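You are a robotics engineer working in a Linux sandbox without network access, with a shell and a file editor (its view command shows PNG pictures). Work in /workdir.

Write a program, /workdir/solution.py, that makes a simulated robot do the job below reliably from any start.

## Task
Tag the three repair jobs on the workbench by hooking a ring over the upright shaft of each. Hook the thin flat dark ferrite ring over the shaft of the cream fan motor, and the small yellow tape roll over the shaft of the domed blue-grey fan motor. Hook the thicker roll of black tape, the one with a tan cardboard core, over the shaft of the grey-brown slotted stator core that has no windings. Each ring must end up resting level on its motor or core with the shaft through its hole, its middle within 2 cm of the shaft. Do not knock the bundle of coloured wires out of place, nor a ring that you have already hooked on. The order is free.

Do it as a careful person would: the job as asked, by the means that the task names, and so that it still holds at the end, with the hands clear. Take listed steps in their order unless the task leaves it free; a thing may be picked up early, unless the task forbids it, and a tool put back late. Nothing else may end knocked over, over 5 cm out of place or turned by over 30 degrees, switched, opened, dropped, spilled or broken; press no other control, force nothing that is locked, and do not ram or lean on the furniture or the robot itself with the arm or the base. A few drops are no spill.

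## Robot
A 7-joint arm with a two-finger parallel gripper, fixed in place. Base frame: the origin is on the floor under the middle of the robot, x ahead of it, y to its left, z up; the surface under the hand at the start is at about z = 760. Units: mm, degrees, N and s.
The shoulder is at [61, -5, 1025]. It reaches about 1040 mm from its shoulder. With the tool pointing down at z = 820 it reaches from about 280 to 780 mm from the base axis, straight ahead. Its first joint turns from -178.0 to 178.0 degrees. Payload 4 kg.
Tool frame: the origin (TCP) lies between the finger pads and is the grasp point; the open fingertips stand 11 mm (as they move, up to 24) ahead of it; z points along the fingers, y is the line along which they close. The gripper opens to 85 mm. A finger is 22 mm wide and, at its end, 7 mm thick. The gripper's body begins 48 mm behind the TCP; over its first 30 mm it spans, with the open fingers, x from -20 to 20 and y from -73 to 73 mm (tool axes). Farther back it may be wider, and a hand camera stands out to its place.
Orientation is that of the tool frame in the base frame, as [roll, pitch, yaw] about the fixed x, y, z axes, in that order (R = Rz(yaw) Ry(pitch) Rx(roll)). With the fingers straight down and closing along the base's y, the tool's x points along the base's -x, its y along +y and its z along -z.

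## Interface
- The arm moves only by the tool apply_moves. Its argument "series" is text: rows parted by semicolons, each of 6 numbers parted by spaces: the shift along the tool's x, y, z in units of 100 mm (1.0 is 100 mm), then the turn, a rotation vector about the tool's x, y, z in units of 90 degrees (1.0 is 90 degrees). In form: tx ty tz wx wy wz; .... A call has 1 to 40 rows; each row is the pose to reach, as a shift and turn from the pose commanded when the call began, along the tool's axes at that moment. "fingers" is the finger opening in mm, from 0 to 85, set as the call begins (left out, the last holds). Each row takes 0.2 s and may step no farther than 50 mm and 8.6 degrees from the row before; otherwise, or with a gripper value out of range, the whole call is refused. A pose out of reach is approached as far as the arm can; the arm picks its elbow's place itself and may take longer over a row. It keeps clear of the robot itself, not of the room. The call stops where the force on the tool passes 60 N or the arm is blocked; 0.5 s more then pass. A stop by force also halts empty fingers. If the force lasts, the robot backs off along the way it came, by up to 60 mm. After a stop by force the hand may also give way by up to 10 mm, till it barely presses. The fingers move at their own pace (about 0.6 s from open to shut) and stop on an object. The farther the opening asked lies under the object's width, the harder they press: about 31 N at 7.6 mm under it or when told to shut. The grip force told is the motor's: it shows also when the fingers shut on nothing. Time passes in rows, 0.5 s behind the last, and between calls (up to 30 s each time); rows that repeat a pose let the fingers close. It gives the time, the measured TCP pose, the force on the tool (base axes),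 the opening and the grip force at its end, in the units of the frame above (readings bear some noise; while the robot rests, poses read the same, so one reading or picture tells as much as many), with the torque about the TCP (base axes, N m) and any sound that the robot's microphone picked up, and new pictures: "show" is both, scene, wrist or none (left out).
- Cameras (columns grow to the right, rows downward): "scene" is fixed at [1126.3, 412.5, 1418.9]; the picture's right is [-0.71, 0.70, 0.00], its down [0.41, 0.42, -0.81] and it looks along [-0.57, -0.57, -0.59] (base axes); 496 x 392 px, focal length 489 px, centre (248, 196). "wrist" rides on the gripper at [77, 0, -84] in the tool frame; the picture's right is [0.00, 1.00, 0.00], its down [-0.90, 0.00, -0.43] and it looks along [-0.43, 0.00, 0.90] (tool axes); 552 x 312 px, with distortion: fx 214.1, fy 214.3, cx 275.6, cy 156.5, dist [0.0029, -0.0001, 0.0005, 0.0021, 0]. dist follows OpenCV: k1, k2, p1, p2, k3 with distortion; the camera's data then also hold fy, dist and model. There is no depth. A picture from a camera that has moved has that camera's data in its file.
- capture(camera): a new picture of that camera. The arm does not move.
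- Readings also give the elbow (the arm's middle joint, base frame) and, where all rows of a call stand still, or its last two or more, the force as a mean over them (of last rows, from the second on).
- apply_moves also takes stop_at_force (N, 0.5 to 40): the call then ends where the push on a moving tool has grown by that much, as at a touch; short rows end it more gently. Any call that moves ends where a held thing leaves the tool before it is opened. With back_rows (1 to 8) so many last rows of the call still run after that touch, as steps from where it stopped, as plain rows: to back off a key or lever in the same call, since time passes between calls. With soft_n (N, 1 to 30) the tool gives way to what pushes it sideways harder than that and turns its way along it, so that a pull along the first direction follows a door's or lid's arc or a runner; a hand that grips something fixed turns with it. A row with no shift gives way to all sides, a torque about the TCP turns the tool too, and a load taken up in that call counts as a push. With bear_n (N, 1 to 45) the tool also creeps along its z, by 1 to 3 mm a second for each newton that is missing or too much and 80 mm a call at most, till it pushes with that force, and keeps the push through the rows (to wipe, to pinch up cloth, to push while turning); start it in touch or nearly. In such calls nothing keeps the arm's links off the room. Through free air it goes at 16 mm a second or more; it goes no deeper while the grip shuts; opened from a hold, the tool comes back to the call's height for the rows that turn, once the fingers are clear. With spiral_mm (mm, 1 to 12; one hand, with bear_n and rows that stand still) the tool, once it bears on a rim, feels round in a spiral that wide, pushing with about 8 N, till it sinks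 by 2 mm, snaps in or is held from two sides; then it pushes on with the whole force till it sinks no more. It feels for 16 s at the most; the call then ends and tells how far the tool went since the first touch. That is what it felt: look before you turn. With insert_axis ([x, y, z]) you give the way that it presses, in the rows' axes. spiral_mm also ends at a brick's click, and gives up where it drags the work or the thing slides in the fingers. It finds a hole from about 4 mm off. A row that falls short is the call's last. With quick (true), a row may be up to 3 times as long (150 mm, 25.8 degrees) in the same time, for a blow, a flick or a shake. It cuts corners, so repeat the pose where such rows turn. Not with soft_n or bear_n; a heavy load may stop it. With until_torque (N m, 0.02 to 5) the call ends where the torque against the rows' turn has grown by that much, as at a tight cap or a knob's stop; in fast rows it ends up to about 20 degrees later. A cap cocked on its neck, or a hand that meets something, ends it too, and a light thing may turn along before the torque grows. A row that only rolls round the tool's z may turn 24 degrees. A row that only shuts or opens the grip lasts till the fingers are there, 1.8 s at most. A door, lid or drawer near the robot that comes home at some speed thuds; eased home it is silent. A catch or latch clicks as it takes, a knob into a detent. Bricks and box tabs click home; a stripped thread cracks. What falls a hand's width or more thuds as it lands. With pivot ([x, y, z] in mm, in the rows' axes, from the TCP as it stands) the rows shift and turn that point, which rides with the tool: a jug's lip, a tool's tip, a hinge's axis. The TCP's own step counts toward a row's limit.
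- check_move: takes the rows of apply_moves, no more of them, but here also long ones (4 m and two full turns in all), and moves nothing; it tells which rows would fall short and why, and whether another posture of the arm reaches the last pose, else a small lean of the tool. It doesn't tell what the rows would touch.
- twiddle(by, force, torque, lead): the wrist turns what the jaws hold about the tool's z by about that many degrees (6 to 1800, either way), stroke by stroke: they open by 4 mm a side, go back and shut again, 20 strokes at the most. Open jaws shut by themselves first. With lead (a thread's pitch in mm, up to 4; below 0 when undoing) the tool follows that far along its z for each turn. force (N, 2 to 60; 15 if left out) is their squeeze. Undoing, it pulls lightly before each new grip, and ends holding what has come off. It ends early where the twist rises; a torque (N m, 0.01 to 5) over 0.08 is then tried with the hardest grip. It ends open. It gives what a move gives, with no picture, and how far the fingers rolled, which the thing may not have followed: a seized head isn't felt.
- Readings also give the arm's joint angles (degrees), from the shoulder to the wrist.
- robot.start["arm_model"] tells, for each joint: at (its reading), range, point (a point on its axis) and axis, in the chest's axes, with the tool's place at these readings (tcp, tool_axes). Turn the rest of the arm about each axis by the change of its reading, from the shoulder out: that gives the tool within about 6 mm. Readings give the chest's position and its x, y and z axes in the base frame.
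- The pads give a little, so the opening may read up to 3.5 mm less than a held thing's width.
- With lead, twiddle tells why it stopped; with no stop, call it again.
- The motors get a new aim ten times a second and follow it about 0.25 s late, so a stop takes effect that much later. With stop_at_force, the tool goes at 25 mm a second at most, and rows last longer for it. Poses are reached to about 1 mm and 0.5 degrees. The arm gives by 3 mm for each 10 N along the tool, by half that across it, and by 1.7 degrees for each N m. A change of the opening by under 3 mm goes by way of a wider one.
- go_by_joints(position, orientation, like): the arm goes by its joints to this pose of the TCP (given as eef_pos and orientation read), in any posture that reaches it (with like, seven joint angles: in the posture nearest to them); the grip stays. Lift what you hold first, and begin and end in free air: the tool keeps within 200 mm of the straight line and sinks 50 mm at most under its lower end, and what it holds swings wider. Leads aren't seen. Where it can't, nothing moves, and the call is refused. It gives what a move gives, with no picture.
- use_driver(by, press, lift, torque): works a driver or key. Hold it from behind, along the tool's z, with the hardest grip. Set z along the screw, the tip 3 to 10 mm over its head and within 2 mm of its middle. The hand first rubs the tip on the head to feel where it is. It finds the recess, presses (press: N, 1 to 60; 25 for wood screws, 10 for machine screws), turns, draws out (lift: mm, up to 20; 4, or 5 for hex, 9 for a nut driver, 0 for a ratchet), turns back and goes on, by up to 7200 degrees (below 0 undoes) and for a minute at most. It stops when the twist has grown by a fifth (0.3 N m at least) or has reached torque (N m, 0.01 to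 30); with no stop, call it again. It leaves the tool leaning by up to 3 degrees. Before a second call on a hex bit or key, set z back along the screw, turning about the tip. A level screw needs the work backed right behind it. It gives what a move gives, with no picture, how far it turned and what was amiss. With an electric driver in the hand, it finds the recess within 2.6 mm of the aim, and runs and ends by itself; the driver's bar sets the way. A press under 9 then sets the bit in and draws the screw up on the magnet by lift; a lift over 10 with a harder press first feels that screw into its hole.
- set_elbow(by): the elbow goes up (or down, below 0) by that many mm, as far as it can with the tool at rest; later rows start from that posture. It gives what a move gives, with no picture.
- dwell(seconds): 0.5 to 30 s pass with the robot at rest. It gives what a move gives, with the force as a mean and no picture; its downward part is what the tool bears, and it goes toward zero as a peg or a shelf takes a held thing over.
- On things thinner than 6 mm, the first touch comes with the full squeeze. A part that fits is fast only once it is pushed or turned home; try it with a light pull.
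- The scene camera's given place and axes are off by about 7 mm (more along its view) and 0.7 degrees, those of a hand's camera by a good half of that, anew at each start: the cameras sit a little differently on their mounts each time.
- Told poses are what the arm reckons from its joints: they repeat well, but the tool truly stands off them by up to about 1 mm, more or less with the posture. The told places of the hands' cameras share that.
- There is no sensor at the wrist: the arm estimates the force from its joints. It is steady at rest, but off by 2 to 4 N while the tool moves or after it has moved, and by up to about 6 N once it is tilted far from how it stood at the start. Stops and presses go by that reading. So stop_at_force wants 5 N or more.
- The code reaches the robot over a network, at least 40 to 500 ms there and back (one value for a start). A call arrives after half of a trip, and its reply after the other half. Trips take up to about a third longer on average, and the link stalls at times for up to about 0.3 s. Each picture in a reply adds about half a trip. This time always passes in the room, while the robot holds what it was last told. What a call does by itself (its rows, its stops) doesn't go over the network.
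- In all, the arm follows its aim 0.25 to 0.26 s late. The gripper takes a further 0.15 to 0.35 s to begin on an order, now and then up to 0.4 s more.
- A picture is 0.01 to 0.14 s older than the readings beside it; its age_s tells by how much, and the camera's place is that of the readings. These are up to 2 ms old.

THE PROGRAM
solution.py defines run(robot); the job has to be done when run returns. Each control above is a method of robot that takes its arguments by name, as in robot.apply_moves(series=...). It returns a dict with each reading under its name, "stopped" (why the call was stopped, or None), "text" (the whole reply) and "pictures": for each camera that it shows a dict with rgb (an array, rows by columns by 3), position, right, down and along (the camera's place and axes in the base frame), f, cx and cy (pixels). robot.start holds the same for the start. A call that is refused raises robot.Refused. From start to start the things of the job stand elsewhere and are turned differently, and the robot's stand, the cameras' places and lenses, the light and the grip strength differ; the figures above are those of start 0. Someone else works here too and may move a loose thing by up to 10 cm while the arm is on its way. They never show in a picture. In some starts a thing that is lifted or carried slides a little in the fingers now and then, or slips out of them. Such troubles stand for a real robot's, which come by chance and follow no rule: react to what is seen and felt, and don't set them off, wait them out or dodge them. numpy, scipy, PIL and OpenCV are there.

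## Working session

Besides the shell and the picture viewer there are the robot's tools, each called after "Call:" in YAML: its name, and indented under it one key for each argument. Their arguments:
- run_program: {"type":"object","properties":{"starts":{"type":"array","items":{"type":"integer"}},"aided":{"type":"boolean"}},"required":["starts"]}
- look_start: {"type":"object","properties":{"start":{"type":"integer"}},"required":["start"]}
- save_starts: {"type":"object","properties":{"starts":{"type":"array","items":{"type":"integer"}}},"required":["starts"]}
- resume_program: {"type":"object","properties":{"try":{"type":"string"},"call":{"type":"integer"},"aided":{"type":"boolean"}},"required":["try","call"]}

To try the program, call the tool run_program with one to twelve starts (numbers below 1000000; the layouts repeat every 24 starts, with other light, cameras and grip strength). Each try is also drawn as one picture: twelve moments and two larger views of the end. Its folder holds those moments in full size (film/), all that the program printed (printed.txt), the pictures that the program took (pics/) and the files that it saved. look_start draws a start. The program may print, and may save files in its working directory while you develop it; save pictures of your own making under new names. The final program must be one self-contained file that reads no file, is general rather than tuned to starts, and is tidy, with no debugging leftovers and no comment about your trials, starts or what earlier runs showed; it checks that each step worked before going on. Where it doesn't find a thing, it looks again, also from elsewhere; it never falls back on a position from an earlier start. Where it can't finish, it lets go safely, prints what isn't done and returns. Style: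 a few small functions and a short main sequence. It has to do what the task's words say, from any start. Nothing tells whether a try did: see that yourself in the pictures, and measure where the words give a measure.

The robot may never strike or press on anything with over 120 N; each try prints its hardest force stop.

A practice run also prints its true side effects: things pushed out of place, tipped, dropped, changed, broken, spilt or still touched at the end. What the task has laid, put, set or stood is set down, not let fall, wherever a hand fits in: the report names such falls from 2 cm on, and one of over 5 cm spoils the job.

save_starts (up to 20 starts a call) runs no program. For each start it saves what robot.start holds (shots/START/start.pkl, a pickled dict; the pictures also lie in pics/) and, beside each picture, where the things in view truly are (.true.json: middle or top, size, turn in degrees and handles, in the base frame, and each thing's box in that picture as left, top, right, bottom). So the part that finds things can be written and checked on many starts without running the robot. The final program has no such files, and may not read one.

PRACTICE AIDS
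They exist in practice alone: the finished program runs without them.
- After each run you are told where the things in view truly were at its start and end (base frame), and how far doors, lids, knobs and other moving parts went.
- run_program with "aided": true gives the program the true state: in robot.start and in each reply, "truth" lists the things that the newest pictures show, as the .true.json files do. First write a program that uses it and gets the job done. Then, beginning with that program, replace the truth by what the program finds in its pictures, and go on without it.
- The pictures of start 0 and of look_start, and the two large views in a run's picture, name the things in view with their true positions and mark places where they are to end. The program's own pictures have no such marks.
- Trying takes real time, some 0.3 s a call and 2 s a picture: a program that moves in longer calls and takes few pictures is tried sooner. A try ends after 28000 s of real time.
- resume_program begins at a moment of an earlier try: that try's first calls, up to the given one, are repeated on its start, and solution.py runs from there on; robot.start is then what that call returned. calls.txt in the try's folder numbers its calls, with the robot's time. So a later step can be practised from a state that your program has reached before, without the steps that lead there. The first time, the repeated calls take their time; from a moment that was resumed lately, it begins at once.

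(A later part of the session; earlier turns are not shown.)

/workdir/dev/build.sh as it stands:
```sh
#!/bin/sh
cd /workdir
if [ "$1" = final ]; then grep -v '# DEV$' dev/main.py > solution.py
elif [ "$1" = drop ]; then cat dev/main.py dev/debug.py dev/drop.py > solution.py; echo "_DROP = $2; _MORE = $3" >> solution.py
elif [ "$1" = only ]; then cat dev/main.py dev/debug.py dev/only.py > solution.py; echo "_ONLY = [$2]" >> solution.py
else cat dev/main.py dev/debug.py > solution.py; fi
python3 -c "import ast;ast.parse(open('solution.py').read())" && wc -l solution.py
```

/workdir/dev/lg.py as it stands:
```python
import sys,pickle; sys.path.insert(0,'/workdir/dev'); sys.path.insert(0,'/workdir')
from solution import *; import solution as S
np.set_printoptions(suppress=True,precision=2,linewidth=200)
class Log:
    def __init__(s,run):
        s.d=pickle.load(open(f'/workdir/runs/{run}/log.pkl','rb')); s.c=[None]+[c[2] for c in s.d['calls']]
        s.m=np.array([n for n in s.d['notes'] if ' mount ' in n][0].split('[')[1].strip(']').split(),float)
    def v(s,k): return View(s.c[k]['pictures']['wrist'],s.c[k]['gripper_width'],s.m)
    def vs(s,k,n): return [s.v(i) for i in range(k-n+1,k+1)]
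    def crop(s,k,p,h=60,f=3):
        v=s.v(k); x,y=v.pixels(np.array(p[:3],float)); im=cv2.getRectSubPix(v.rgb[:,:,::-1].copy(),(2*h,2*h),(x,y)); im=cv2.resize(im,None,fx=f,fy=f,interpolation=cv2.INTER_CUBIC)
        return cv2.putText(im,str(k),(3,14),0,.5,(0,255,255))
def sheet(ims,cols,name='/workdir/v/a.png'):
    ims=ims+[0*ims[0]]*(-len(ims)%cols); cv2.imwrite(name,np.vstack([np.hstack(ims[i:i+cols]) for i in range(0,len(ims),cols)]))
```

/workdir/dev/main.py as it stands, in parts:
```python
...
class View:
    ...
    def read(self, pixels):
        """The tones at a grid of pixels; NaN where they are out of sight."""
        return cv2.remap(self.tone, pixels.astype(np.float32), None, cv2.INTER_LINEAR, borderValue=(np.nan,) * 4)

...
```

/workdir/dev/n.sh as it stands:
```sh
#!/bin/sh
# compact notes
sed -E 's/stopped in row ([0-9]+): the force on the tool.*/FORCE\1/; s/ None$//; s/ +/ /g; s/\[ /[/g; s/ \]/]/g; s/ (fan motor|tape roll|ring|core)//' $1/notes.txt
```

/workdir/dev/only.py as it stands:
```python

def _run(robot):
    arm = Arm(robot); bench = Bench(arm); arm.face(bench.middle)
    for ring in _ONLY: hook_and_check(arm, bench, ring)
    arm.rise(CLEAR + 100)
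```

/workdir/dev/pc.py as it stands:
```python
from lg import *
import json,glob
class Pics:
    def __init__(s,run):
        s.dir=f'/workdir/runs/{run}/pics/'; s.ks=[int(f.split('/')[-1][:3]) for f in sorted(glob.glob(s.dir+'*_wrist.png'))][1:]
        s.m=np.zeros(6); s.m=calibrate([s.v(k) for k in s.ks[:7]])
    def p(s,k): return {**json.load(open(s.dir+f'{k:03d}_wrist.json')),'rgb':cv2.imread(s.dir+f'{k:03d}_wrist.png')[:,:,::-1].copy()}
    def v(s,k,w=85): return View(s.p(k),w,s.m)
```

```bash
cd /workdir && sh dev/n.sh runs/037_start15 | grep -v 'find \|placings\|beside' | cut -c1-170 | head -50; grep -h bare runs/03*/notes.txt | head -30
```

```text
#1 at [592.1 -174.3 1065.3] [179.9 -25.1 -18.2] F [1.8 0.6 -0.9] w 52.8 0.1
#8 mount [2.05 -1.72 0.4 0.1 -0.38 0.11]
#8 cast [-0.01 0. 0.01]
#59 votes 2.43 [852.68 -112.7 783.5]
#64 bare [468.73 -133.57 762.] 26527. 2724.
#69 bare [489.76 14.28 762.] 25789. 2326.
#74 bare [398.4 -265.31 762.] 23420. 0.
#79 faces 0.06 0.13 [838.68 -126.7 792. 0. 0.]
#79 tipped [842.97 -123.85 779.51 42.06 54.92] 0.19
#79 turnover 5.15 20. [839.26 -123.32 799.22]
#80 at [822.5 -118.4 954.6] [169.1 -19.7 63.5] F [-0.4 0.5 0.8] w 53.2 0.
#82 at [838.9 -123. 809.4] [169.4 -19.6 63.5] F [1. -1.1 2.3] w 53.2 0.1
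#83 at [839.8 -123.3 799.] [169.4 -19.6 63.5] F [1. -1.7 1.5] w 53.2 0.
#84 at [839.8 -123.4 799.3] [169.3 -19.6 63.5] F [1.2 -1.8 1.6] w 43.2 20.4
#86 at [407.2 -255. 969.4] [-180. 27.7 52.] F [2.2 1.1 1.9] w 31.2 0.
#87 at [407.2 -255. 969.7] [-180. 27.7 52.] F [2. 0.9 0.9] w 31.2 0. stopped in row 1: the held thing left the tool; the commanded pose is now the measured one
#88 at [407.1 -255.1 969.6] [-180. 27.7 52.] F [1.8 1. 0.8] w 53.2 0.2
#105 grip 8.85 -30.72 30. [7.66 -68.2 30.]
#106 at [434.7 -222.5 954.5] [179.8 -29.9 -30.7] F [0. 0.1 -0.3] w 53.2 0.
#109 at [434.7 -222.6 809.9] [-179.8 -30.2 -30.9] F [0.9 -0.7 1.1] w 53.2 0.
#110 at [434.2 -222.6 799.8] [179.8 -29.9 -30.7] F [0.6 -0.8 1.2] w 53.2 0.1
#112 at [434.1 -221.7 802.9] [179.8 -29.9 -30.7] F [0. -0.8 1.1] w 42.8 19.7
#115 sight 0.82 [753.6 -231.04 815.46 -0.01 0.]
#117 at [750.5 -223.3 906.7] [-180. -30.1 -68.1] F [0.6 2.6 0.3] w 42.4 19.6 FORCE23
#117 left 2.06 [0. 0. 0.]
#118 at [751.2 -224.1 906.7] [-180. -30.1 -68.1] F [1.3 2. 0.1] w 53.6 0.1
#122 cpu 95. 481.33 56.58
#58 bare [458.93 160.49 762.  ] 16189. 649.
#63 bare [379.98 287.25 762.  ] 15474. 0.
#58 bare [467.62 136.9  762.  ] 17035. 789.
#63 bare [396.22 268.06 762.  ] 16271. 0.
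#58 bare [ 457.09 -164.98  762.  ] 16856. 779.
#63 bare [489.57 -19.21 762.  ] 16080. 300.
#68 bare [ 376.72 -290.84  762.  ] 15815. 0.
#64 bare [ 466.24 -140.96  762.  ] 16186. 0.
#190 bare [467.42 137.51 762.  ] 15728. 836.
#195 bare [395.82 268.56 762.  ] 15065. 0.
#92 bare [ 475.75 -109.8   762.  ] 16247. 115.
#92 bare [489.49 -20.84 762.  ] 15963. 0.
#91 bare [457.51 163.96 762.  ] 18187. 1045.
#96 bare [377.46 290.03 762.  ] 17544. 0.
#64 bare [ 468.73 -133.57  762.  ] 26527. 2724.
#69 bare [489.76  14.28 762.  ] 25789. 2326.
#74 bare [ 398.4  -265.31  762.  ] 23420. 0.
```

```bash
cd /workdir && sh dev/build.sh final && cp solution.py dev/final_v18.py && cp dev/main.py dev/main_v18.py && awk 'length>120' solution.py; grep -n 'note(\|DEV' solution.py; python3 - <<'EOF'
import ast,re
s=open('/workdir/solution.py').read(); t=ast.parse(s)
names=[n.name for n in ast.walk(t) if isinstance(n,(ast.FunctionDef,ast.ClassDef))]+[x.id for n in t.body if isinstance(n,ast.Assign) for tt in n.targets for x in ast.walk(tt) if isinstance(x,ast.Name)]+[a.asname or a.name for n in t.body if isinstance(n,(ast.Import,ast.ImportFrom)) for a in n.names]
print('unused:',[n for n in names if len(re.findall(r'\b'+n+r'\b',s))<2])
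print(sorted(((n.end_lineno-n.lineno+1,n.name) for n in ast.walk(t) if isinstance(n,ast.FunctionDef)),reverse=True)[:8])
EOF
```

```text
893 solution.py
unused: ['run']
[(26, 'calibrate'), (23, 'likeness'), (18, 'surface'), (17, 'inspect'), (16, 'make_room'), (15, 'refine'), (15, 'glide'), (15, 'find_tipped')]
```

Call:
run_program:
  starts: [76,77,78,79,80,81,82,83,84,85,86,87]

```text
start 76: the program ran to its end; ended at 289 s after 117 calls; force stops 0; side effects: none; picture: runs/038_start76/film.png
truly, at the start (base frame, mm): ferrite ring middle [805.0, 41.0, 767.0], turned 90.0 degrees; cream fan motor middle [828.0, -247.0, 809.0], turned 90.0 degrees; yellow tape roll middle [910.0, -14.0, 788.0], turned 90.0 degrees; grey fan motor middle [802.0, -81.0, 809.0], turned 90.0 degrees; insulating tape middle [607.0, -125.0, 772.0], turned 75.0 degrees; bare stator core middle [640.0, 100.0, 830.0], turned 90.0 degrees; lead wire bundle middle [848.0, -162.0, 816.0], turned 18.0 degrees; blue screw tray middle [555.0, 285.0, 771.0], turned 90.0 degrees
truly, at the end (base frame, mm): ferrite ring middle [828.0, -247.0, 869.0], turned 144.0 degrees; cream fan motor middle [828.0, -247.0, 809.0], turned 90.0 degrees; yellow tape roll middle [801.0, -77.0, 871.0], turned 15.0 degrees; grey fan motor middle [802.0, -81.0, 809.0], turned 90.0 degrees; insulating tape middle [640.0, 101.0, 857.0], turned 120.0 degrees; bare stator core middle [640.0, 100.0, 830.0], turned 90.0 degrees; lead wire bundle middle [849.0, -162.0, 816.0], turned 18.0 degrees; cream motor shaft middle [828.0, -247.0, 868.0], turned to -0.4 degrees (shut 0.0, open 360.0); grey motor shaft middle [810.0, -96.0, 870.0], turned to -1.5 degrees (shut 0.0, open 360.0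); grey motor cover middle [653.0, -245.0, 778.0], turned 90.0 degrees; cardboard sheet middle [711.0, -177.0, 762.0], turned 90.0 degrees; white polybag middle [729.0, -400.0, 770.0], its own corners [[789.0, -433.0, 763.0], [774.0, -334.0, 773.0], [659.0, -350.0, 773.0], [687.0, -471.0, 770.0]], 81% lying open; trade card middle [913.0, -251.0, 760.0], turned 174.0 degrees; green motor cover middle [625.0, -375.0, 778.0], turned 90.0 degrees; insulating film offcut middle [880.0, -111.0, 760.0], turned 90.0 degrees; taped mixer shell middle [1020.0, -251.0, 805.0], turned 90.0 degrees
truly, parts that move: grey motor shaft turns from 0 (shut) to 360 (open) degrees: 0.1 at the start, -1.5 to 0.1 on the way, -1.5 at the end; cream motor shaft turns from 0 (shut) to 360 (open) degrees: -0 at the start, -0.4 to -0 on the way, -0.4 at the end; green long-nose pliers handle turns from 2 (shut) to -22 (open) degrees: -0 at the start, -0 to -0 on the way, -0 at the end; fan stand spindle turns from 0 (shut) to 360 (open) degrees: -0 at the start, -0 to -0 on the way, -0 at the end; paper press lever turns from 0 (shut) to 31 (open) degrees: -0 at the start, -0 to -0 on the way, -0 at the end; red wire stripper handle turns from 10 (shut) to -14 (open) degrees: 0 at the start, 0 to 0 on the way, 0 at the end; test board switch turns from 0 (shut) to 44 (open) degrees: -0 at the start, -0 to -0 on the way, -0 at the end
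Setback: the fingers missed the black tape roll

start 77: the program ran to its end; ended at 305 s after 106 calls; force stops 0; side effects: none; picture: runs/038_start77/film.png
truly, at the start (base frame, mm): ferrite ring middle [755.0, 290.0, 767.0], turned 90.0 degrees; cream fan motor middle [778.0, 3.0, 809.0], turned 90.0 degrees; yellow tape roll middle [860.0, 236.0, 788.0], turned 90.0 degrees; grey fan motor middle [752.0, 169.0, 809.0], turned 90.0 degrees; insulating tape middle [600.0, 234.0, 773.0], turned 98.0 degrees; bare stator core middle [590.0, 350.0, 830.0], turned 90.0 degrees; lead wire bundle middle [798.0, 88.0, 816.0], turned 18.0 degrees; blue screw tray middle [505.0, 535.0, 771.0], turned 90.0 degrees; wooden stator holder middle [590.0, 350.0, 788.0], turned 90.0 degrees; test board switch middle [521.0, 645.0, 816.0], turned to -0.0 degrees (shut 0.0, open 44.0)
truly, at the end (base frame, mm): ferrite ring middle [778.0, 3.0, 869.0], turned 11.0 degrees; cream fan motor middle [778.0, 3.0, 809.0], turned 90.0 degrees; yellow tape roll middle [751.0, 173.0, 871.0], turned 18.0 degrees; grey fan motor middle [752.0, 169.0, 809.0], turned 90.0 degrees; insulating tape middle [589.0, 350.0, 857.0], turned 87.0 degrees; bare stator core middle [590.0, 350.0, 830.0], turned 90.0 degrees; lead wire bundle middle [799.0, 88.0, 816.0], turned 18.0 degrees; cream motor shaft middle [778.0, 3.0, 868.0], turned to -0.0 degrees (shut 0.0, open 360.0); grey motor shaft middle [760.0, 154.0, 870.0], turned to 1.0 degrees (shut 0.0, open 360.0); grey motor cover middle [603.0, 5.0, 778.0], turned 90.0 degrees; white polybag middle [679.0, -151.0, 770.0], its own corners [[739.0, -183.0, 763.0], [724.0, -84.0, 773.0], [609.0, -101.0, 773.0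], [637.0, -221.0, 769.0]], 80% lying open; cardboard sheet middle [661.0, 73.0, 762.0], turned 90.0 degrees; trade card middle [863.0, -2.0, 760.0], turned 174.0 degrees; green motor cover middle [575.0, -125.0, 778.0], turned 90.0 degrees; taped mixer shell middle [970.0, -1.0, 805.0], turned 90.0 degrees; insulating film offcut middle [830.0, 139.0, 760.0], turned 90.0 degrees
truly, parts that move: test board switch turns from 0 (shut) to 44 (open) degrees: -0 at the start, -0 to -0 on the way, -0 at the end; grey motor shaft turns from 0 (shut) to 360 (open) degrees: 0.1 at the start, 0.1 to 1 on the way, 1 at the end; cream motor shaft turns from 0 (shut) to 360 (open) degrees: -0 at the start, -0 to -0 on the way, -0 at the end; green long-nose pliers handle turns from 2 (shut) to -22 (open) degrees: -0 at the start, -0 to -0 on the way, 0 at the end; red wire stripper handle turns from 10 (shut) to -14 (open) degrees: 0 at the start, 0 to 0 on the way, 0 at the end; paper press lever turns from 0 (shut) to 31 (open) degrees: -0 at the start, -0 to -0 on the way, -0 at the end; fan stand spindle turns from 0 (shut) to 360 (open) degrees: -0 at the start, -0 to -0 on the way, -0 at the end

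start 78: the program ran to its end; ended at 278 s after 117 calls; force stops 0; side effects: none; picture: runs/038_start78/film.png
truly, at the start (base frame, mm): ferrite ring middle [805.0, 41.0, 767.0], turned 90.0 degrees; cream fan motor middle [828.0, -247.0, 809.0], turned 90.0 degrees; yellow tape roll middle [910.0, -14.0, 788.0], turned 90.0 degrees; grey fan motor middle [802.0, -81.0, 809.0], turned 90.0 degrees; insulating tape middle [619.0, -27.0, 772.0], turned -173.0 degrees; bare stator core middle [640.0, 100.0, 830.0], turned 90.0 degrees; lead wire bundle middle [848.0, -162.0, 816.0], turned 18.0 degrees; wooden stator holder middle [640.0, 100.0, 788.0], turned 90.0 degrees; grey motor cover middle [653.0, -245.0, 778.0], turned 90.0 degrees; grey motor shaft middle [810.0, -96.0, 870.0], turned to 0.1 degrees (shut 0.0, open 360.0); cardboard sheet middle [711.0, -177.0, 762.0], turned 90.0 degrees
truly, at the end (base frame, mm): ferrite ring middle [828.0, -247.0, 869.0], turned 139.0 degrees; cream fan motor middle [828.0, -247.0, 809.0], turned 90.0 degrees; yellow tape roll middle [800.0, -77.0, 871.0], turned 16.0 degrees; grey fan motor middle [802.0, -81.0, 809.0], turned 90.0 degrees; insulating tape middle [640.0, 100.0, 857.0], turned -153.0 degrees; bare stator core middle [640.0, 100.0, 830.0], turned 90.0 degrees; lead wire bundle middle [849.0, -162.0, 816.0], turned 19.0 degrees; cream motor shaft middle [828.0, -247.0, 868.0], turned to -1.0 degrees (shut 0.0, open 360.0); grey motor shaft middle [810.0, -96.0, 870.0], turned to -0.4 degrees (shut 0.0, open 360.0); grey motor cover middle [653.0, -245.0, 778.0], turned 90.0 degrees; cardboard sheet middle [711.0, -177.0, 762.0], turned 90.0 degrees; white polybag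 middle [729.0, -400.0, 770.0], its own corners [[789.0, -433.0, 763.0], [774.0, -334.0, 773.0], [660.0, -350.0, 773.0], [687.0, -470.0, 768.0]], 80% lying open; trade card middle [913.0, -251.0, 760.0], turned 174.0 degrees; green motor cover middle [625.0, -375.0, 778.0], turned 90.0 degrees; insulating film offcut middle [880.0, -111.0, 760.0], turned 90.0 degrees; taped mixer shell middle [1020.0, -251.0, 805.0], turned 90.0 degrees
truly, parts that move: grey motor shaft turns from 0 (shut) to 360 (open) degrees: 0.1 at the start, -2.1 to 0.2 on the way, -0.4 at the end; cream motor shaft turns from 0 (shut) to 360 (open) degrees: -0 at the start, -1 to -0 on the way, -1 at the end; fan stand spindle turns from 0 (shut) to 360 (open) degrees: -0 at the start, -0 to -0 on the way, -0 at the end; green long-nose pliers handle turns from 2 (shut) to -22 (open) degrees: -0 at the start, -0 to -0 on the way, -0 at the end; red wire stripper handle turns from 10 (shut) to -14 (open) degrees: 0 at the start, 0 to 0 on the way, 0 at the end; paper press lever turns from 0 (shut) to 31 (open) degrees: -0 at the start, -0 to -0 on the way, -0 at the end; test board switch turns from 0 (shut) to 44 (open) degrees: -0 at the start, -0 to -0 on the way, -0 at the end
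Setback: the fingers missed the black tape roll

start 79: the program ran to its end; ended at 280 s after 106 calls; force stops 0; side effects: none; picture: runs/038_start79/film.png
truly, at the start (base frame, mm): ferrite ring middle [755.0, 291.0, 767.0], turned 90.0 degrees; cream fan motor middle [778.0, 3.0, 809.0], turned 90.0 degrees; yellow tape roll middle [860.0, 236.0, 788.0], turned 90.0 degrees; grey fan motor middle [752.0, 169.0, 809.0], turned 90.0 degrees; insulating tape middle [588.0, 247.0, 772.0], turned -99.0 degrees; bare stator core middle [590.0, 350.0, 830.0], turned 90.0 degrees; lead wire bundle middle [798.0, 88.0, 816.0], turned 18.0 degrees; grey motor cover middle [603.0, 5.0, 778.0], turned 90.0 degrees; green motor cover middle [575.0, -125.0, 778.0], turned 90.0 degrees
truly, at the end (base frame, mm): ferrite ring middle [778.0, 3.0, 869.0], turned 15.0 degrees; cream fan motor middle [778.0, 3.0, 809.0], turned 90.0 degrees; yellow tape roll middle [750.0, 173.0, 871.0], turned 3.0 degrees; grey fan motor middle [752.0, 169.0, 809.0], turned 90.0 degrees; insulating tape middle [589.0, 350.0, 857.0], turned -126.0 degrees; bare stator core middle [590.0, 350.0, 830.0], turned 90.0 degrees; lead wire bundle middle [798.0, 88.0, 816.0], turned 18.0 degrees; cream motor shaft middle [778.0, 3.0, 868.0], turned to 0.0 degrees (shut 0.0, open 360.0); grey motor shaft middle [760.0, 154.0, 870.0], turned to -0.1 degrees (shut 0.0, open 360.0); grey motor cover middle [603.0, 5.0, 778.0], turned 90.0 degrees; white polybag middle [679.0, -150.0, 770.0], its own corners [[739.0, -183.0, 763.0], [724.0, -84.0, 773.0], [610.0, -100.0, 773.0], [637.0, -220.0, 768.0]], 79% lying open; cardboard sheet middle [661.0, 73.0, 762.0], turned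 90.0 degrees; trade card middle [863.0, -1.0, 760.0], turned 174.0 degrees; green motor cover middle [575.0, -125.0, 778.0], turned 90.0 degrees; taped mixer shell middle [970.0, -1.0, 805.0], turned 90.0 degrees; insulating film offcut middle [830.0, 139.0, 760.0], turned 90.0 degrees
truly, parts that move: grey motor shaft turns from 0 (shut) to 360 (open) degrees: 0.1 at the start, -0.1 to 0.1 on the way, -0.1 at the end; cream motor shaft turns from 0 (shut) to 360 (open) degrees: -0 at the start, -0 to -0 on the way, 0 at the end; green long-nose pliers handle turns from 2 (shut) to -22 (open) degrees: -0 at the start, -0 to -0 on the way, -0 at the end; fan stand spindle turns from 0 (shut) to 360 (open) degrees: -0 at the start, -0 to -0 on the way, -0 at the end; red wire stripper handle turns from 10 (shut) to -14 (open) degrees: 0 at the start, 0 to 0 on the way, 0 at the end; paper press lever turns from 0 (shut) to 31 (open) degrees: -0 at the start, -0 to -0 on the way, -0 at the end; test board switch turns from 0 (shut) to 44 (open) degrees: -0 at the start, -0 to -0 on the way, -0 at the end

start 80: the program ran to its end; ended at 280 s after 106 calls; force stops 0; side effects: none; picture: runs/038_start80/film.png
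truly, at the start (base frame, mm): ferrite ring middle [755.0, 290.0, 767.0], turned 90.0 degrees; cream fan motor middle [778.0, 3.0, 809.0], turned 90.0 degrees; yellow tape roll middle [860.0, 236.0, 788.0], turned 90.0 degrees; grey fan motor middle [752.0, 169.0, 809.0], turned 90.0 degrees; insulating tape middle [568.0, 219.0, 772.0], turned -163.0 degrees; bare stator core middle [590.0, 350.0, 830.0], turned 90.0 degrees; lead wire bundle middle [798.0, 88.0, 816.0], turned 18.0 degrees; green motor cover middle [575.0, -125.0, 778.0], turned 90.0 degrees; grey motor cover middle [603.0, 5.0, 778.0], turned 90.0 degrees; white polybag middle [679.0, -151.0, 771.0], its own corners [[738.0, -183.0, 763.0], [724.0, -85.0, 773.0], [611.0, -100.0, 773.0], [637.0, -220.0, 768.0]], 78% lying open
truly, at the end (base frame, mm): ferrite ring middle [778.0, 3.0, 869.0], turned 16.0 degrees; cream fan motor middle [778.0, 3.0, 809.0], turned 90.0 degrees; yellow tape roll middle [751.0, 173.0, 871.0], turned 17.0 degrees; grey fan motor middle [752.0, 169.0, 809.0], turned 90.0 degrees; insulating tape middle [590.0, 350.0, 857.0], turned -173.0 degrees; bare stator core middle [590.0, 350.0, 830.0], turned 90.0 degrees; lead wire bundle middle [798.0, 88.0, 816.0], turned 18.0 degrees; cream motor shaft middle [778.0, 3.0, 868.0], turned to 0.1 degrees (shut 0.0, open 360.0); grey motor shaft middle [760.0, 154.0, 870.0], turned to 0.5 degrees (shut 0.0, open 360.0); grey motor cover middle [603.0, 5.0, 778.0], turned 90.0 degrees; white polybag middle [679.0, -151.0, 771.0], its own corners [[738.0, -183.0, 763.0], [724.0, -85.0, 773.0], [611.0, -100.0, 773.0], [637.0, -220.0, 768.0]], 78% lying open; cardboard sheet middle [661.0, 73.0, 762.0], turned 90.0 degrees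; trade card middle [863.0, -2.0, 760.0], turned 174.0 degrees; green motor cover middle [575.0, -125.0, 778.0], turned 90.0 degrees; taped mixer shell middle [970.0, -1.0, 805.0], turned 90.0 degrees; insulating film offcut middle [830.0, 139.0, 760.0], turned 90.0 degrees
truly, parts that move: grey motor shaft turns from 0 (shut) to 360 (open) degrees: 0.1 at the start, 0.1 to 0.5 on the way, 0.5 at the end; cream motor shaft turns from 0 (shut) to 360 (open) degrees: -0 at the start, -0 to 0.1 on the way, 0.1 at the end; green long-nose pliers handle turns from 2 (shut) to -22 (open) degrees: -0 at the start, -0 to -0 on the way, -0 at the end; fan stand spindle turns from 0 (shut) to 360 (open) degrees: -0 at the start, -0 to -0 on the way, -0 at the end; red wire stripper handle turns from 10 (shut) to -14 (open) degrees: 0 at the start, 0 to 0 on the way, 0 at the end; paper press lever turns from 0 (shut) to 31 (open) degrees: -0 at the start, -0 to -0 on the way, -0 at the end; test board switch turns from 0 (shut) to 44 (open) degrees: -0 at the start, -0 to -0 on the way, -0 at the end

start 81: the program ran to its end; ended at 277 s after 106 calls; force stops 0; side effects: none; picture: runs/038_start81/film.png
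truly, at the start (base frame, mm): ferrite ring middle [755.0, 290.0, 767.0], turned 90.0 degrees; cream fan motor middle [778.0, 3.0, 809.0], turned 90.0 degrees; yellow tape roll middle [860.0, 236.0, 788.0], turned 90.0 degrees; grey fan motor middle [752.0, 169.0, 809.0], turned 90.0 degrees; insulating tape middle [590.0, 238.0, 772.0], turned 66.0 degrees; bare stator core middle [590.0, 350.0, 830.0], turned 90.0 degrees; lead wire bundle middle [798.0, 88.0, 816.0], turned 18.0 degrees; green motor cover middle [575.0, -125.0, 778.0], turned 90.0 degrees; grey motor cover middle [603.0, 5.0, 778.0], turned 90.0 degrees; white polybag middle [679.0, -151.0, 771.0], its own corners [[738.0, -183.0, 763.0], [724.0, -85.0, 773.0], [611.0, -100.0, 773.0], [637.0, -220.0, 768.0]], 78% lying open; cream motor shaft middle [778.0, 3.0, 868.0], turned to -0.0 degrees (shut 0.0, open 360.0); cardboard sheet middle [661.0, 73.0, 762.0], turned 90.0 degrees; grey motor shaft middle [760.0, 154.0, 870.0], turned to 0.1 degrees (shut 0.0, open 360.0)
truly, at the end (base frame, mm): ferrite ring middle [778.0, 3.0, 869.0], turned 16.0 degrees; cream fan motor middle [778.0, 3.0, 809.0], turned 90.0 degrees; yellow tape roll middle [750.0, 172.0, 871.0], turned 10.0 degrees; grey fan motor middle [752.0, 169.0, 809.0], turned 90.0 degrees; insulating tape middle [590.0, 351.0, 857.0], turned 60.0 degrees; bare stator core middle [590.0, 350.0, 830.0], turned 90.0 degrees; lead wire bundle middle [798.0, 88.0, 816.0], turned 18.0 degrees; cream motor shaft middle [778.0, 3.0, 868.0], turned to 0.1 degrees (shut 0.0, open 360.0); grey motor shaft middle [758.0, 153.0, 870.0], turned to -6.1 degrees (shut 0.0, open 360.0); grey motor cover middle [603.0, 5.0, 778.0], turned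 90.0 degrees; white polybag middle [679.0, -151.0, 771.0], its own corners [[738.0, -183.0, 763.0], [724.0, -85.0, 773.0], [611.0, -100.0, 773.0], [637.0, -220.0, 768.0]], 78% lying open; cardboard sheet middle [661.0, 73.0, 762.0], turned 90.0 degrees; trade card middle [863.0, -2.0, 760.0], turned 174.0 degrees; green motor cover middle [575.0, -125.0, 778.0], turned 90.0 degrees; taped mixer shell middle [970.0, -1.0, 805.0], turned 90.0 degrees; insulating film offcut middle [830.0, 139.0, 760.0], turned 90.0 degrees
truly, parts that move: cream motor shaft turns from 0 (shut) to 360 (open) degrees: -0 at the start, -0 to 0.1 on the way, 0.1 at the end; grey motor shaft turns from 0 (shut) to 360 (open) degrees: 0.1 at the start, -6.1 to 0.1 on the way, -6.1 at the end; fan stand spindle turns from 0 (shut) to 360 (open) degrees: -0 at the start, -0 to -0 on the way, -0 at the end; green long-nose pliers handle turns from 2 (shut) to -22 (open) degrees: -0 at the start, -0 to -0 on the way, -0 at the end; red wire stripper handle turns from 10 (shut) to -14 (open) degrees: 0 at the start, 0 to 0 on the way, 0 at the end; paper press lever turns from 0 (shut) to 31 (open) degrees: -0 at the start, -0 to -0 on the way, -0 at the end; test board switch turns from 0 (shut) to 44 (open) degrees: -0 at the start, -0 to -0 on the way, -0 at the end

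start 82: the program ran to its end; ended at 244 s after 93 calls; force stops 0; side effects: none; picture: runs/038_start82/film.png
truly, at the start (base frame, mm): ferrite ring middle [755.0, -109.0, 767.0], turned 90.0 degrees; cream fan motor middle [778.0, -397.0, 809.0], turned 90.0 degrees; yellow tape roll middle [860.0, -164.0, 788.0], turned 90.0 degrees; grey fan motor middle [752.0, -231.0, 809.0], turned 90.0 degrees; insulating tape middle [589.0, -202.0, 772.0], turned -112.0 degrees; bare stator core middle [590.0, -50.0, 830.0], turned 90.0 degrees; lead wire bundle middle [798.0, -312.0, 816.0], turned 18.0 degrees; clear light bulb middle [520.0, 345.0, 871.0], turned 90.0 degrees; test board switch middle [521.0, 245.0, 816.0], turned to -0.0 degrees (shut 0.0, open 44.0); blue screw tray middle [505.0, 135.0, 771.0], turned 90.0 degrees
truly, at the end (base frame, mm): ferrite ring middle [778.0, -397.0, 869.0], turned 143.0 degrees; cream fan motor middle [778.0, -397.0, 809.0], turned 90.0 degrees; yellow tape roll middle [751.0, -227.0, 871.0], turned 8.0 degrees; grey fan motor middle [752.0, -231.0, 809.0], turned 90.0 degrees; insulating tape middle [590.0, -49.0, 857.0], turned -116.0 degrees; bare stator core middle [590.0, -50.0, 830.0], turned 90.0 degrees; lead wire bundle middle [799.0, -312.0, 816.0], turned 18.0 degrees; cream motor shaft middle [778.0, -397.0, 868.0], turned to 0.5 degrees (shut 0.0, open 360.0); grey motor shaft middle [758.0, -247.0, 870.0], turned to -7.4 degrees (shut 0.0, open 360.0); grey motor cover middle [603.0, -395.0, 778.0], turned 90.0 degrees; cardboard sheet middle [661.0, -327.0, 762.0], turned 90.0 degrees; white polybag middle [679.0, -550.0, 771.0], its own corners [[738.0, -582.0, 763.0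], [724.0, -485.0, 773.0], [611.0, -500.0, 773.0], [637.0, -620.0, 768.0]], 78% lying open; trade card middle [863.0, -401.0, 760.0], turned 174.0 degrees; green motor cover middle [575.0, -525.0, 778.0], turned 90.0 degrees; insulating film offcut middle [830.0, -261.0, 760.0], turned 90.0 degrees; taped mixer shell middle [970.0, -401.0, 805.0], turned 90.0 degrees
truly, parts that move: test board switch turns from 0 (shut) to 44 (open) degrees: -0 at the start, -0 to -0 on the way, -0 at the end; grey motor shaft turns from 0 (shut) to 360 (open) degrees: 0.1 at the start, -7.4 to 0.1 on the way, -7.4 at the end; cream motor shaft turns from 0 (shut) to 360 (open) degrees: -0 at the start, -0.1 to 0.5 on the way, 0.5 at the end; green long-nose pliers handle turns from 2 (shut) to -22 (open) degrees: -0 at the start, -0 to 0.1 on the way, 0.1 at the end; fan stand spindle turns from 0 (shut) to 360 (open) degrees: -0 at the start, -0 to -0 on the way, -0 at the end; paper press lever turns from 0 (shut) to 31 (open) degrees: -0 at the start, -0 to -0 on the way, -0 at the end; red wire stripper handle turns from 10 (shut) to -14 (open) degrees: 0 at the start, 0 to 0 on the way, 0 at the end

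start 83: the program ran to its end; ended at 317 s after 117 calls; force stops 0; side effects: none; picture: runs/038_start83/film.png
truly, at the start (base frame, mm): ferrite ring middle [755.0, -110.0, 767.0], turned 90.0 degrees; cream fan motor middle [778.0, -397.0, 809.0], turned 90.0 degrees; yellow tape roll middle [860.0, -164.0, 788.0], turned 90.0 degrees; grey fan motor middle [752.0, -231.0, 809.0], turned 90.0 degrees; insulating tape middle [588.0, -247.0, 773.0], turned 132.0 degrees; bare stator core middle [590.0, -50.0, 830.0], turned 90.0 degrees; lead wire bundle middle [798.0, -312.0, 816.0], turned 18.0 degrees; clear light bulb middle [520.0, 345.0, 871.0], turned 90.0 degrees; test board switch middle [521.0, 245.0, 816.0], turned to -0.0 degrees (shut 0.0, open 44.0); blue screw tray middle [505.0, 135.0, 771.0], turned 90.0 degrees; wooden stator holder middle [630.0, 135.0, 785.0], turned 90.0 degrees; wooden stator holder middle [590.0, -50.0, 788.0], turned 90.0 degrees
truly, at the end (base frame, mm): ferrite ring middle [778.0, -397.0, 869.0], turned 140.0 degrees; cream fan motor middle [778.0, -397.0, 809.0], turned 90.0 degrees; yellow tape roll middle [751.0, -227.0, 871.0], turned 18.0 degrees; grey fan motor middle [752.0, -231.0, 809.0], turned 90.0 degrees; insulating tape middle [590.0, -50.0, 857.0], turned -169.0 degrees; bare stator core middle [590.0, -50.0, 830.0], turned 90.0 degrees; lead wire bundle middle [799.0, -312.0, 816.0], turned 18.0 degrees; cream motor shaft middle [778.0, -397.0, 868.0], turned to -0.0 degrees (shut 0.0, open 360.0); grey motor shaft middle [760.0, -246.0, 870.0], turned to 0.9 degrees (shut 0.0, open 360.0); grey motor cover middle [603.0, -395.0, 778.0], turned 90.0 degrees; cardboard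 sheet middle [661.0, -327.0, 762.0], turned 90.0 degrees; white polybag middle [679.0, -551.0, 770.0], its own corners [[739.0, -584.0, 763.0], [724.0, -484.0, 773.0], [609.0, -500.0, 773.0], [637.0, -621.0, 769.0]], 80% lying open; trade card middle [863.0, -402.0, 760.0], turned 174.0 degrees; green motor cover middle [575.0, -525.0, 778.0], turned 90.0 degrees; insulating film offcut middle [830.0, -261.0, 760.0], turned 90.0 degrees; taped mixer shell middle [970.0, -401.0, 805.0], turned 90.0 degrees
truly, parts that move: test board switch turns from 0 (shut) to 44 (open) degrees: -0 at the start, -0 to -0 on the way, -0 at the end; grey motor shaft turns from 0 (shut) to 360 (open) degrees: 0.1 at the start, 0.1 to 1.6 on the way, 0.9 at the end; cream motor shaft turns from 0 (shut) to 360 (open) degrees: -0 at the start, -0.1 to -0 on the way, -0 at the end; green long-nose pliers handle turns from 2 (shut) to -22 (open) degrees: -0 at the start, -0 to -0 on the way, -0 at the end; fan stand spindle turns from 0 (shut) to 360 (open) degrees: -0 at the start, -0 to -0 on the way, -0 at the end; red wire stripper handle turns from 10 (shut) to -14 (open) degrees: 0 at the start, 0 to 0 on the way, 0 at the end; paper press lever turns from 0 (shut) to 31 (open) degrees: -0 at the start, -0 to -0 on the way, -0 at the end
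Setback: the fingers missed the black tape roll

start 84: the program ran to its end; ended at 495 s after 181 calls; force stops 0; side effects: none; picture: runs/038_start84/film.png
truly, at the start (base frame, mm): ferrite ring middle [755.0, 290.0, 767.0], turned 90.0 degrees; cream fan motor middle [778.0, 3.0, 809.0], turned 90.0 degrees; yellow tape roll middle [860.0, 236.0, 788.0], turned 90.0 degrees; grey fan motor middle [752.0, 169.0, 809.0], turned 90.0 degrees; insulating tape middle [603.0, 243.0, 773.0], turned 83.0 degrees; bare stator core middle [590.0, 350.0, 830.0], turned 90.0 degrees; lead wire bundle middle [798.0, 88.0, 816.0], turned 18.0 degrees; wooden stator holder middle [590.0, 350.0, 788.0], turned 90.0 degrees; grey motor shaft middle [760.0, 154.0, 870.0], turned to 0.1 degrees (shut 0.0, open 360.0); grey motor cover middle [603.0, 5.0, 778.0], turned 90.0 degrees; cardboard sheet middle [661.0, 73.0, 762.0], turned 90.0 degrees; cream motor shaft middle [778.0, 3.0, 868.0], turned to -0.0 degrees (shut 0.0, open 360.0); green motor cover middle [575.0, -125.0, 778.0], turned 90.0 degrees; green plastic lid middle [715.0, 430.0, 771.0], turned 90.0 degrees; club hammer middle [841.0, 321.0, 778.0], turned -34.0 degrees; blue screw tray middle [505.0, 535.0, 771.0], turned 90.0 degrees
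truly, at the end (base frame, mm): ferrite ring middle [778.0, 3.0, 869.0], turned 15.0 degrees; cream fan motor middle [778.0, 3.0, 809.0], turned 90.0 degrees; yellow tape roll middle [750.0, 173.0, 871.0], turned 7.0 degrees; grey fan motor middle [752.0, 169.0, 809.0], turned 90.0 degrees; insulating tape middle [590.0, 350.0, 857.0], turned 75.0 degrees; bare stator core middle [590.0, 350.0, 830.0], turned 90.0 degrees; lead wire bundle middle [799.0, 88.0, 816.0], turned 18.0 degrees; cream motor shaft middle [778.0, 3.0, 868.0], turned to 0.0 degrees (shut 0.0, open 360.0); grey motor shaft middle [760.0, 153.0, 870.0], turned to -1.0 degrees (shut 0.0, open 360.0); grey motor cover middle [603.0, 5.0, 778.0], turned 90.0 degrees; white polybag middle [679.0, -151.0, 770.0], its own corners [[739.0, -184.0, 763.0], [724.0, -84.0, 773.0], [609.0, -100.0, 773.0], [637.0, -221.0, 769.0]], 81% lying open; cardboard sheet middle [661.0, 73.0, 762.0], turned 90.0 degrees; trade card middle [863.0, -2.0, 760.0], turned 174.0 degrees; green motor cover middle [575.0, -125.0, 778.0], turned 90.0 degrees; insulating film offcut middle [830.0, 139.0, 760.0], turned 90.0 degrees; taped mixer shell middle [970.0, -1.0, 805.0], turned 90.0 degrees
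truly, parts that move: grey motor shaft turns from 0 (shut) to 360 (open) degrees: 0.1 at the start, -1.4 to 0.2 on the way, -1 at the end; cream motor shaft turns from 0 (shut) to 360 (open) degrees: -0 at the start, -0 to 0.1 on the way, 0 at the end; fan stand spindle turns from 0 (shut) to 360 (open) degrees: -0 at the start, -0 to -0 on the way, -0 at the end; green long-nose pliers handle turns from 2 (shut) to -22 (open) degrees: -0 at the start, -0 to -0 on the way, -0 at the end; paper press lever turns from 0 (shut) to 31 (open) degrees: -0 at the start, -0 to -0 on the way, -0 at the end; red wire stripper handle turns from 10 (shut) to -14 (open) degrees: 0 at the start, 0 to 0 on the way, 0 at the end; test board switch turns from 0 (shut) to 44 (open) degrees: -0 at the start, -0 to -0 on the way, -0 at the end
Setback: the fingers missed the black tape roll
Setback: stopped in row 9: the held thing left the tool; the commanded pose is now the measured one
Setback: stopped in row 8: the held thing left the tool; the commanded pose is now the measured one

start 85: the program ran to its end; ended at 268 s after 112 calls; force stops 0; side effects: none; picture: runs/038_start85/film.png
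truly, at the start (base frame, mm): ferrite ring middle [755.0, 241.0, 767.0], turned 90.0 degrees; cream fan motor middle [778.0, -47.0, 809.0], turned 90.0 degrees; yellow tape roll middle [860.0, 186.0, 788.0], turned 90.0 degrees; grey fan motor middle [752.0, 119.0, 809.0], turned 90.0 degrees; insulating tape middle [564.0, 105.0, 772.0], turned -38.0 degrees; bare stator core middle [590.0, 300.0, 830.0], turned 90.0 degrees; lead wire bundle middle [798.0, 38.0, 816.0], turned 18.0 degrees; green motor cover middle [575.0, -175.0, 778.0], turned 90.0 degrees; white polybag middle [679.0, -200.0, 771.0], its own corners [[738.0, -232.0, 763.0], [724.0, -135.0, 773.0], [611.0, -150.0, 773.0], [637.0, -270.0, 768.0]], 78% lying open; grey motor cover middle [603.0, -45.0, 778.0], turned 90.0 degrees; cream motor shaft middle [778.0, -47.0, 868.0], turned to -0.0 degrees (shut 0.0, open 360.0)
truly, at the end (base frame, mm): ferrite ring middle [778.0, -47.0, 869.0], turned 2.0 degrees; cream fan motor middle [778.0, -47.0, 809.0], turned 90.0 degrees; yellow tape roll middle [751.0, 123.0, 871.0], turned 2.0 degrees; grey fan motor middle [752.0, 119.0, 809.0], turned 90.0 degrees; insulating tape middle [590.0, 300.0, 857.0], turned -18.0 degrees; bare stator core middle [590.0, 300.0, 830.0], turned 90.0 degrees; lead wire bundle middle [798.0, 38.0, 816.0], turned 18.0 degrees; cream motor shaft middle [778.0, -47.0, 868.0], turned to 0.2 degrees (shut 0.0, open 360.0); grey motor shaft middle [761.0, 104.0, 870.0], turned to 2.6 degrees (shut 0.0, open 360.0); grey motor cover middle [603.0, -45.0, 778.0], turned 90.0 degrees; white polybag middle [679.0, -200.0, 770.0], its own corners [[739.0, -233.0, 763.0], [724.0, -134.0, 773.0], [609.0, -150.0, 773.0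], [637.0, -271.0, 769.0]], 80% lying open; cardboard sheet middle [661.0, 23.0, 762.0], turned 90.0 degrees; trade card middle [863.0, -51.0, 760.0], turned 174.0 degrees; green motor cover middle [575.0, -175.0, 778.0], turned 90.0 degrees; insulating film offcut middle [830.0, 89.0, 760.0], turned 90.0 degrees; taped mixer shell middle [970.0, -51.0, 805.0], turned 90.0 degrees
truly, parts that move: cream motor shaft turns from 0 (shut) to 360 (open) degrees: -0 at the start, -0 to 0.2 on the way, 0.2 at the end; grey motor shaft turns from 0 (shut) to 360 (open) degrees: 0.1 at the start, 0.1 to 2.6 on the way, 2.6 at the end; fan stand spindle turns from 0 (shut) to 360 (open) degrees: -0 at the start, -0 to -0 on the way, -0 at the end; green long-nose pliers handle turns from 2 (shut) to -22 (open) degrees: -0 at the start, -0 to -0 on the way, -0 at the end; red wire stripper handle turns from 10 (shut) to -14 (open) degrees: 0 at the start, 0 to 0 on the way, 0 at the end; paper press lever turns from 0 (shut) to 31 (open) degrees: -0 at the start, -0 to -0 on the way, -0 at the end; test board switch turns from 0 (shut) to 44 (open) degrees: -0 at the start, -0 to -0 on the way, -0 at the end
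Setback: the black tape roll has moved

start 86: the program ran to its end; ended at 349 s after 147 calls; force stops 0; side effects: none; picture: runs/038_start86/film.png
truly, at the start (base frame, mm): ferrite ring middle [290.0, -755.0, 767.0], turned 0.0 degrees; cream fan motor middle [3.0, -778.0, 809.0], turned 0.0 degrees; yellow tape roll middle [236.0, -860.0, 788.0], turned 0.0 degrees; grey fan motor middle [169.0, -752.0, 809.0], turned 0.0 degrees; insulating tape middle [171.0, -567.0, 772.0], turned 169.0 degrees; bare stator core middle [350.0, -590.0, 830.0], turned 0.0 degrees; lead wire bundle middle [88.0, -798.0, 816.0], turned -72.0 degrees; green motor cover middle [-125.0, -575.0, 778.0], turned 0.0 degrees; grey motor cover middle [5.0, -603.0, 778.0], turned 0.0 degrees
truly, at the end (base frame, mm): ferrite ring middle [3.0, -778.0, 869.0], turned -67.0 degrees; cream fan motor middle [3.0, -778.0, 809.0], turned 0.0 degrees; yellow tape roll middle [172.0, -750.0, 871.0], turned -68.0 degrees; grey fan motor middle [169.0, -752.0, 809.0], turned 0.0 degrees; insulating tape middle [350.0, -590.0, 857.0], turned 137.0 degrees; bare stator core middle [350.0, -590.0, 830.0], turned 0.0 degrees; lead wire bundle middle [88.0, -799.0, 816.0], turned -72.0 degrees; cream motor shaft middle [3.0, -778.0, 868.0], turned to 0.6 degrees (shut 0.0, open 360.0); grey motor shaft middle [154.0, -761.0, 870.0], turned to 5.2 degrees (shut 0.0, open 360.0); grey motor cover middle [5.0, -603.0, 778.0], turned 0.0 degrees; white polybag middle [-151.0, -679.0, 771.0], its own corners [[-183.0, -738.0, 763.0], [-85.0, -724.0, 773.0], [-100.0, -611.0, 773.0], [-220.0, -637.0, 768.0]], 78% lying open; cardboard sheet middle [73.0, -661.0, 762.0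], turned 0.0 degrees; trade card middle [-2.0, -863.0, 760.0], turned 84.0 degrees; green motor cover middle [-125.0, -575.0, 778.0], turned 0.0 degrees; insulating film offcut middle [139.0, -830.0, 760.0], turned 0.0 degrees; taped mixer shell middle [-1.0, -970.0, 805.0], turned 0.0 degrees
truly, parts that move: grey motor shaft turns from 0 (shut) to 360 (open) degrees: 0.1 at the start, 0.1 to 5.2 on the way, 5.2 at the end; cream motor shaft turns from 0 (shut) to 360 (open) degrees: -0 at the start, -0 to 0.6 on the way, 0.6 at the end; fan stand spindle turns from 0 (shut) to 360 (open) degrees: -0 at the start, -0 to -0 on the way, -0 at the end; green long-nose pliers handle turns from 2 (shut) to -22 (open) degrees: -0 at the start, -0 to -0 on the way, -0 at the end; red wire stripper handle turns from 10 (shut) to -14 (open) degrees: 0 at the start, 0 to 0 on the way, 0 at the end; paper press lever turns from 0 (shut) to 31 (open) degrees: -0 at the start, -0 to -0 on the way, -0 at the end; test board switch turns from 0 (shut) to 44 (open) degrees: -0 at the start, -0 to -0 on the way, -0 at the end
Setback: stopped in row 7: the held thing left the tool; the commanded pose is now the measured one
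Setback: the black tape roll has moved

start 87: the program ran to its end; ended at 235 s after 93 calls; force stops 0; side effects: none; picture: runs/038_start87/film.png
truly, at the start (base frame, mm): ferrite ring middle [755.0, -109.0, 767.0], turned 90.0 degrees; cream fan motor middle [778.0, -397.0, 809.0], turned 90.0 degrees; yellow tape roll middle [860.0, -164.0, 788.0], turned 90.0 degrees; grey fan motor middle [752.0, -231.0, 809.0], turned 90.0 degrees; insulating tape middle [617.0, -172.0, 773.0], turned 161.0 degrees; bare stator core middle [590.0, -50.0, 830.0], turned 90.0 degrees; lead wire bundle middle [798.0, -312.0, 816.0], turned 18.0 degrees; wooden stator holder middle [590.0, -50.0, 788.0], turned 90.0 degrees; blue screw tray middle [505.0, 135.0, 771.0], turned 90.0 degrees; test board switch middle [521.0, 245.0, 816.0], turned to -0.0 degrees (shut 0.0, open 44.0); wooden stator holder middle [630.0, 135.0, 785.0], turned 90.0 degrees; clear light bulb middle [520.0, 345.0, 871.0], turned 90.0 degrees; green plastic lid middle [715.0, 30.0, 771.0], turned 90.0 degrees; club hammer middle [841.0, -78.0, 778.0], turned -34.0 degrees; grey motor shaft middle [760.0, -246.0, 870.0], turned to 0.1 degrees (shut 0.0, open 360.0)
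truly, at the end (base frame, mm): ferrite ring middle [778.0, -397.0, 869.0], turned 140.0 degrees; cream fan motor middle [778.0, -397.0, 809.0], turned 90.0 degrees; yellow tape roll middle [751.0, -227.0, 871.0], turned 3.0 degrees; grey fan motor middle [752.0, -231.0, 809.0], turned 90.0 degrees; insulating tape middle [590.0, -49.0, 857.0], turned -176.0 degrees; bare stator core middle [590.0, -50.0, 830.0], turned 90.0 degrees; lead wire bundle middle [799.0, -312.0, 816.0], turned 18.0 degrees; cream motor shaft middle [778.0, -397.0, 868.0], turned to -0.0 degrees (shut 0.0, open 360.0); grey motor shaft middle [761.0, -246.0, 870.0], turned to 2.1 degrees (shut 0.0, open 360.0); grey motor cover middle [603.0, -395.0, 778.0], turned 90.0 degrees; cardboard sheet middle [661.0, -327.0, 762.0], turned 90.0 degrees; white polybag middle [679.0, -550.0, 771.0], its own corners [[738.0, -582.0, 763.0], [724.0, -485.0, 773.0], [611.0, -500.0, 773.0], [638.0, -620.0, 768.0]], 78% lying open; trade card middle [863.0, -401.0, 760.0], turned 174.0 degrees; green motor cover middle [575.0, -525.0, 778.0], turned 90.0 degrees; insulating film offcut middle [830.0, -261.0, 760.0], turned 90.0 degrees; taped mixer shell middle [970.0, -401.0, 805.0], turned 90.0 degrees
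truly, parts that move: test board switch turns from 0 (shut) to 44 (open) degrees: -0 at the start, -0 to -0 on the way, -0 at the end; grey motor shaft turns from 0 (shut) to 360 (open) degrees: 0.1 at the start, 0 to 2.1 on the way, 2.1 at the end; cream motor shaft turns from 0 (shut) to 360 (open) degrees: -0 at the start, -0 to -0 on the way, -0 at the end; green long-nose pliers handle turns from 2 (shut) to -22 (open) degrees: -0 at the start, -0 to -0 on the way, -0 at the end; fan stand spindle turns from 0 (shut) to 360 (open) degrees: -0 at the start, -0 to -0 on the way, -0 at the end; paper press lever turns from 0 (shut) to 31 (open) degrees: -0 at the start, -0 to -0 on the way, -0 at the end; red wire stripper handle turns from 10 (shut) to -14 (open) degrees: 0 at the start, 0 to 0 on the way, 0 at the end
```

```bash
cd /workdir && cat > dev/t79.py <<'EOF'
from pc import *
ims=[]
for k in range(76,88):
    im=cv2.imread(f'/workdir/runs/038_start{k}/film.png')[600:1000,67:573]
    ims.append(cv2.putText(cv2.resize(im,(455,360)),str(k),(5,25),0,.8,(0,255,255),2))
sheet(ims,4)
import os; print(sorted(os.listdir('/workdir/runs/038_start76/film')))
EOF
cd dev; python3 t79.py
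```

```text
['00_0s.png', '01_23s.png', '02_50s.png', '03_65s.png', '04_83s.png', '05_102s.png', '06_127s.png', '07_153s.png', '08_189s.png', '09_212s.png', '10_251s.png', '11_289s.png']
```

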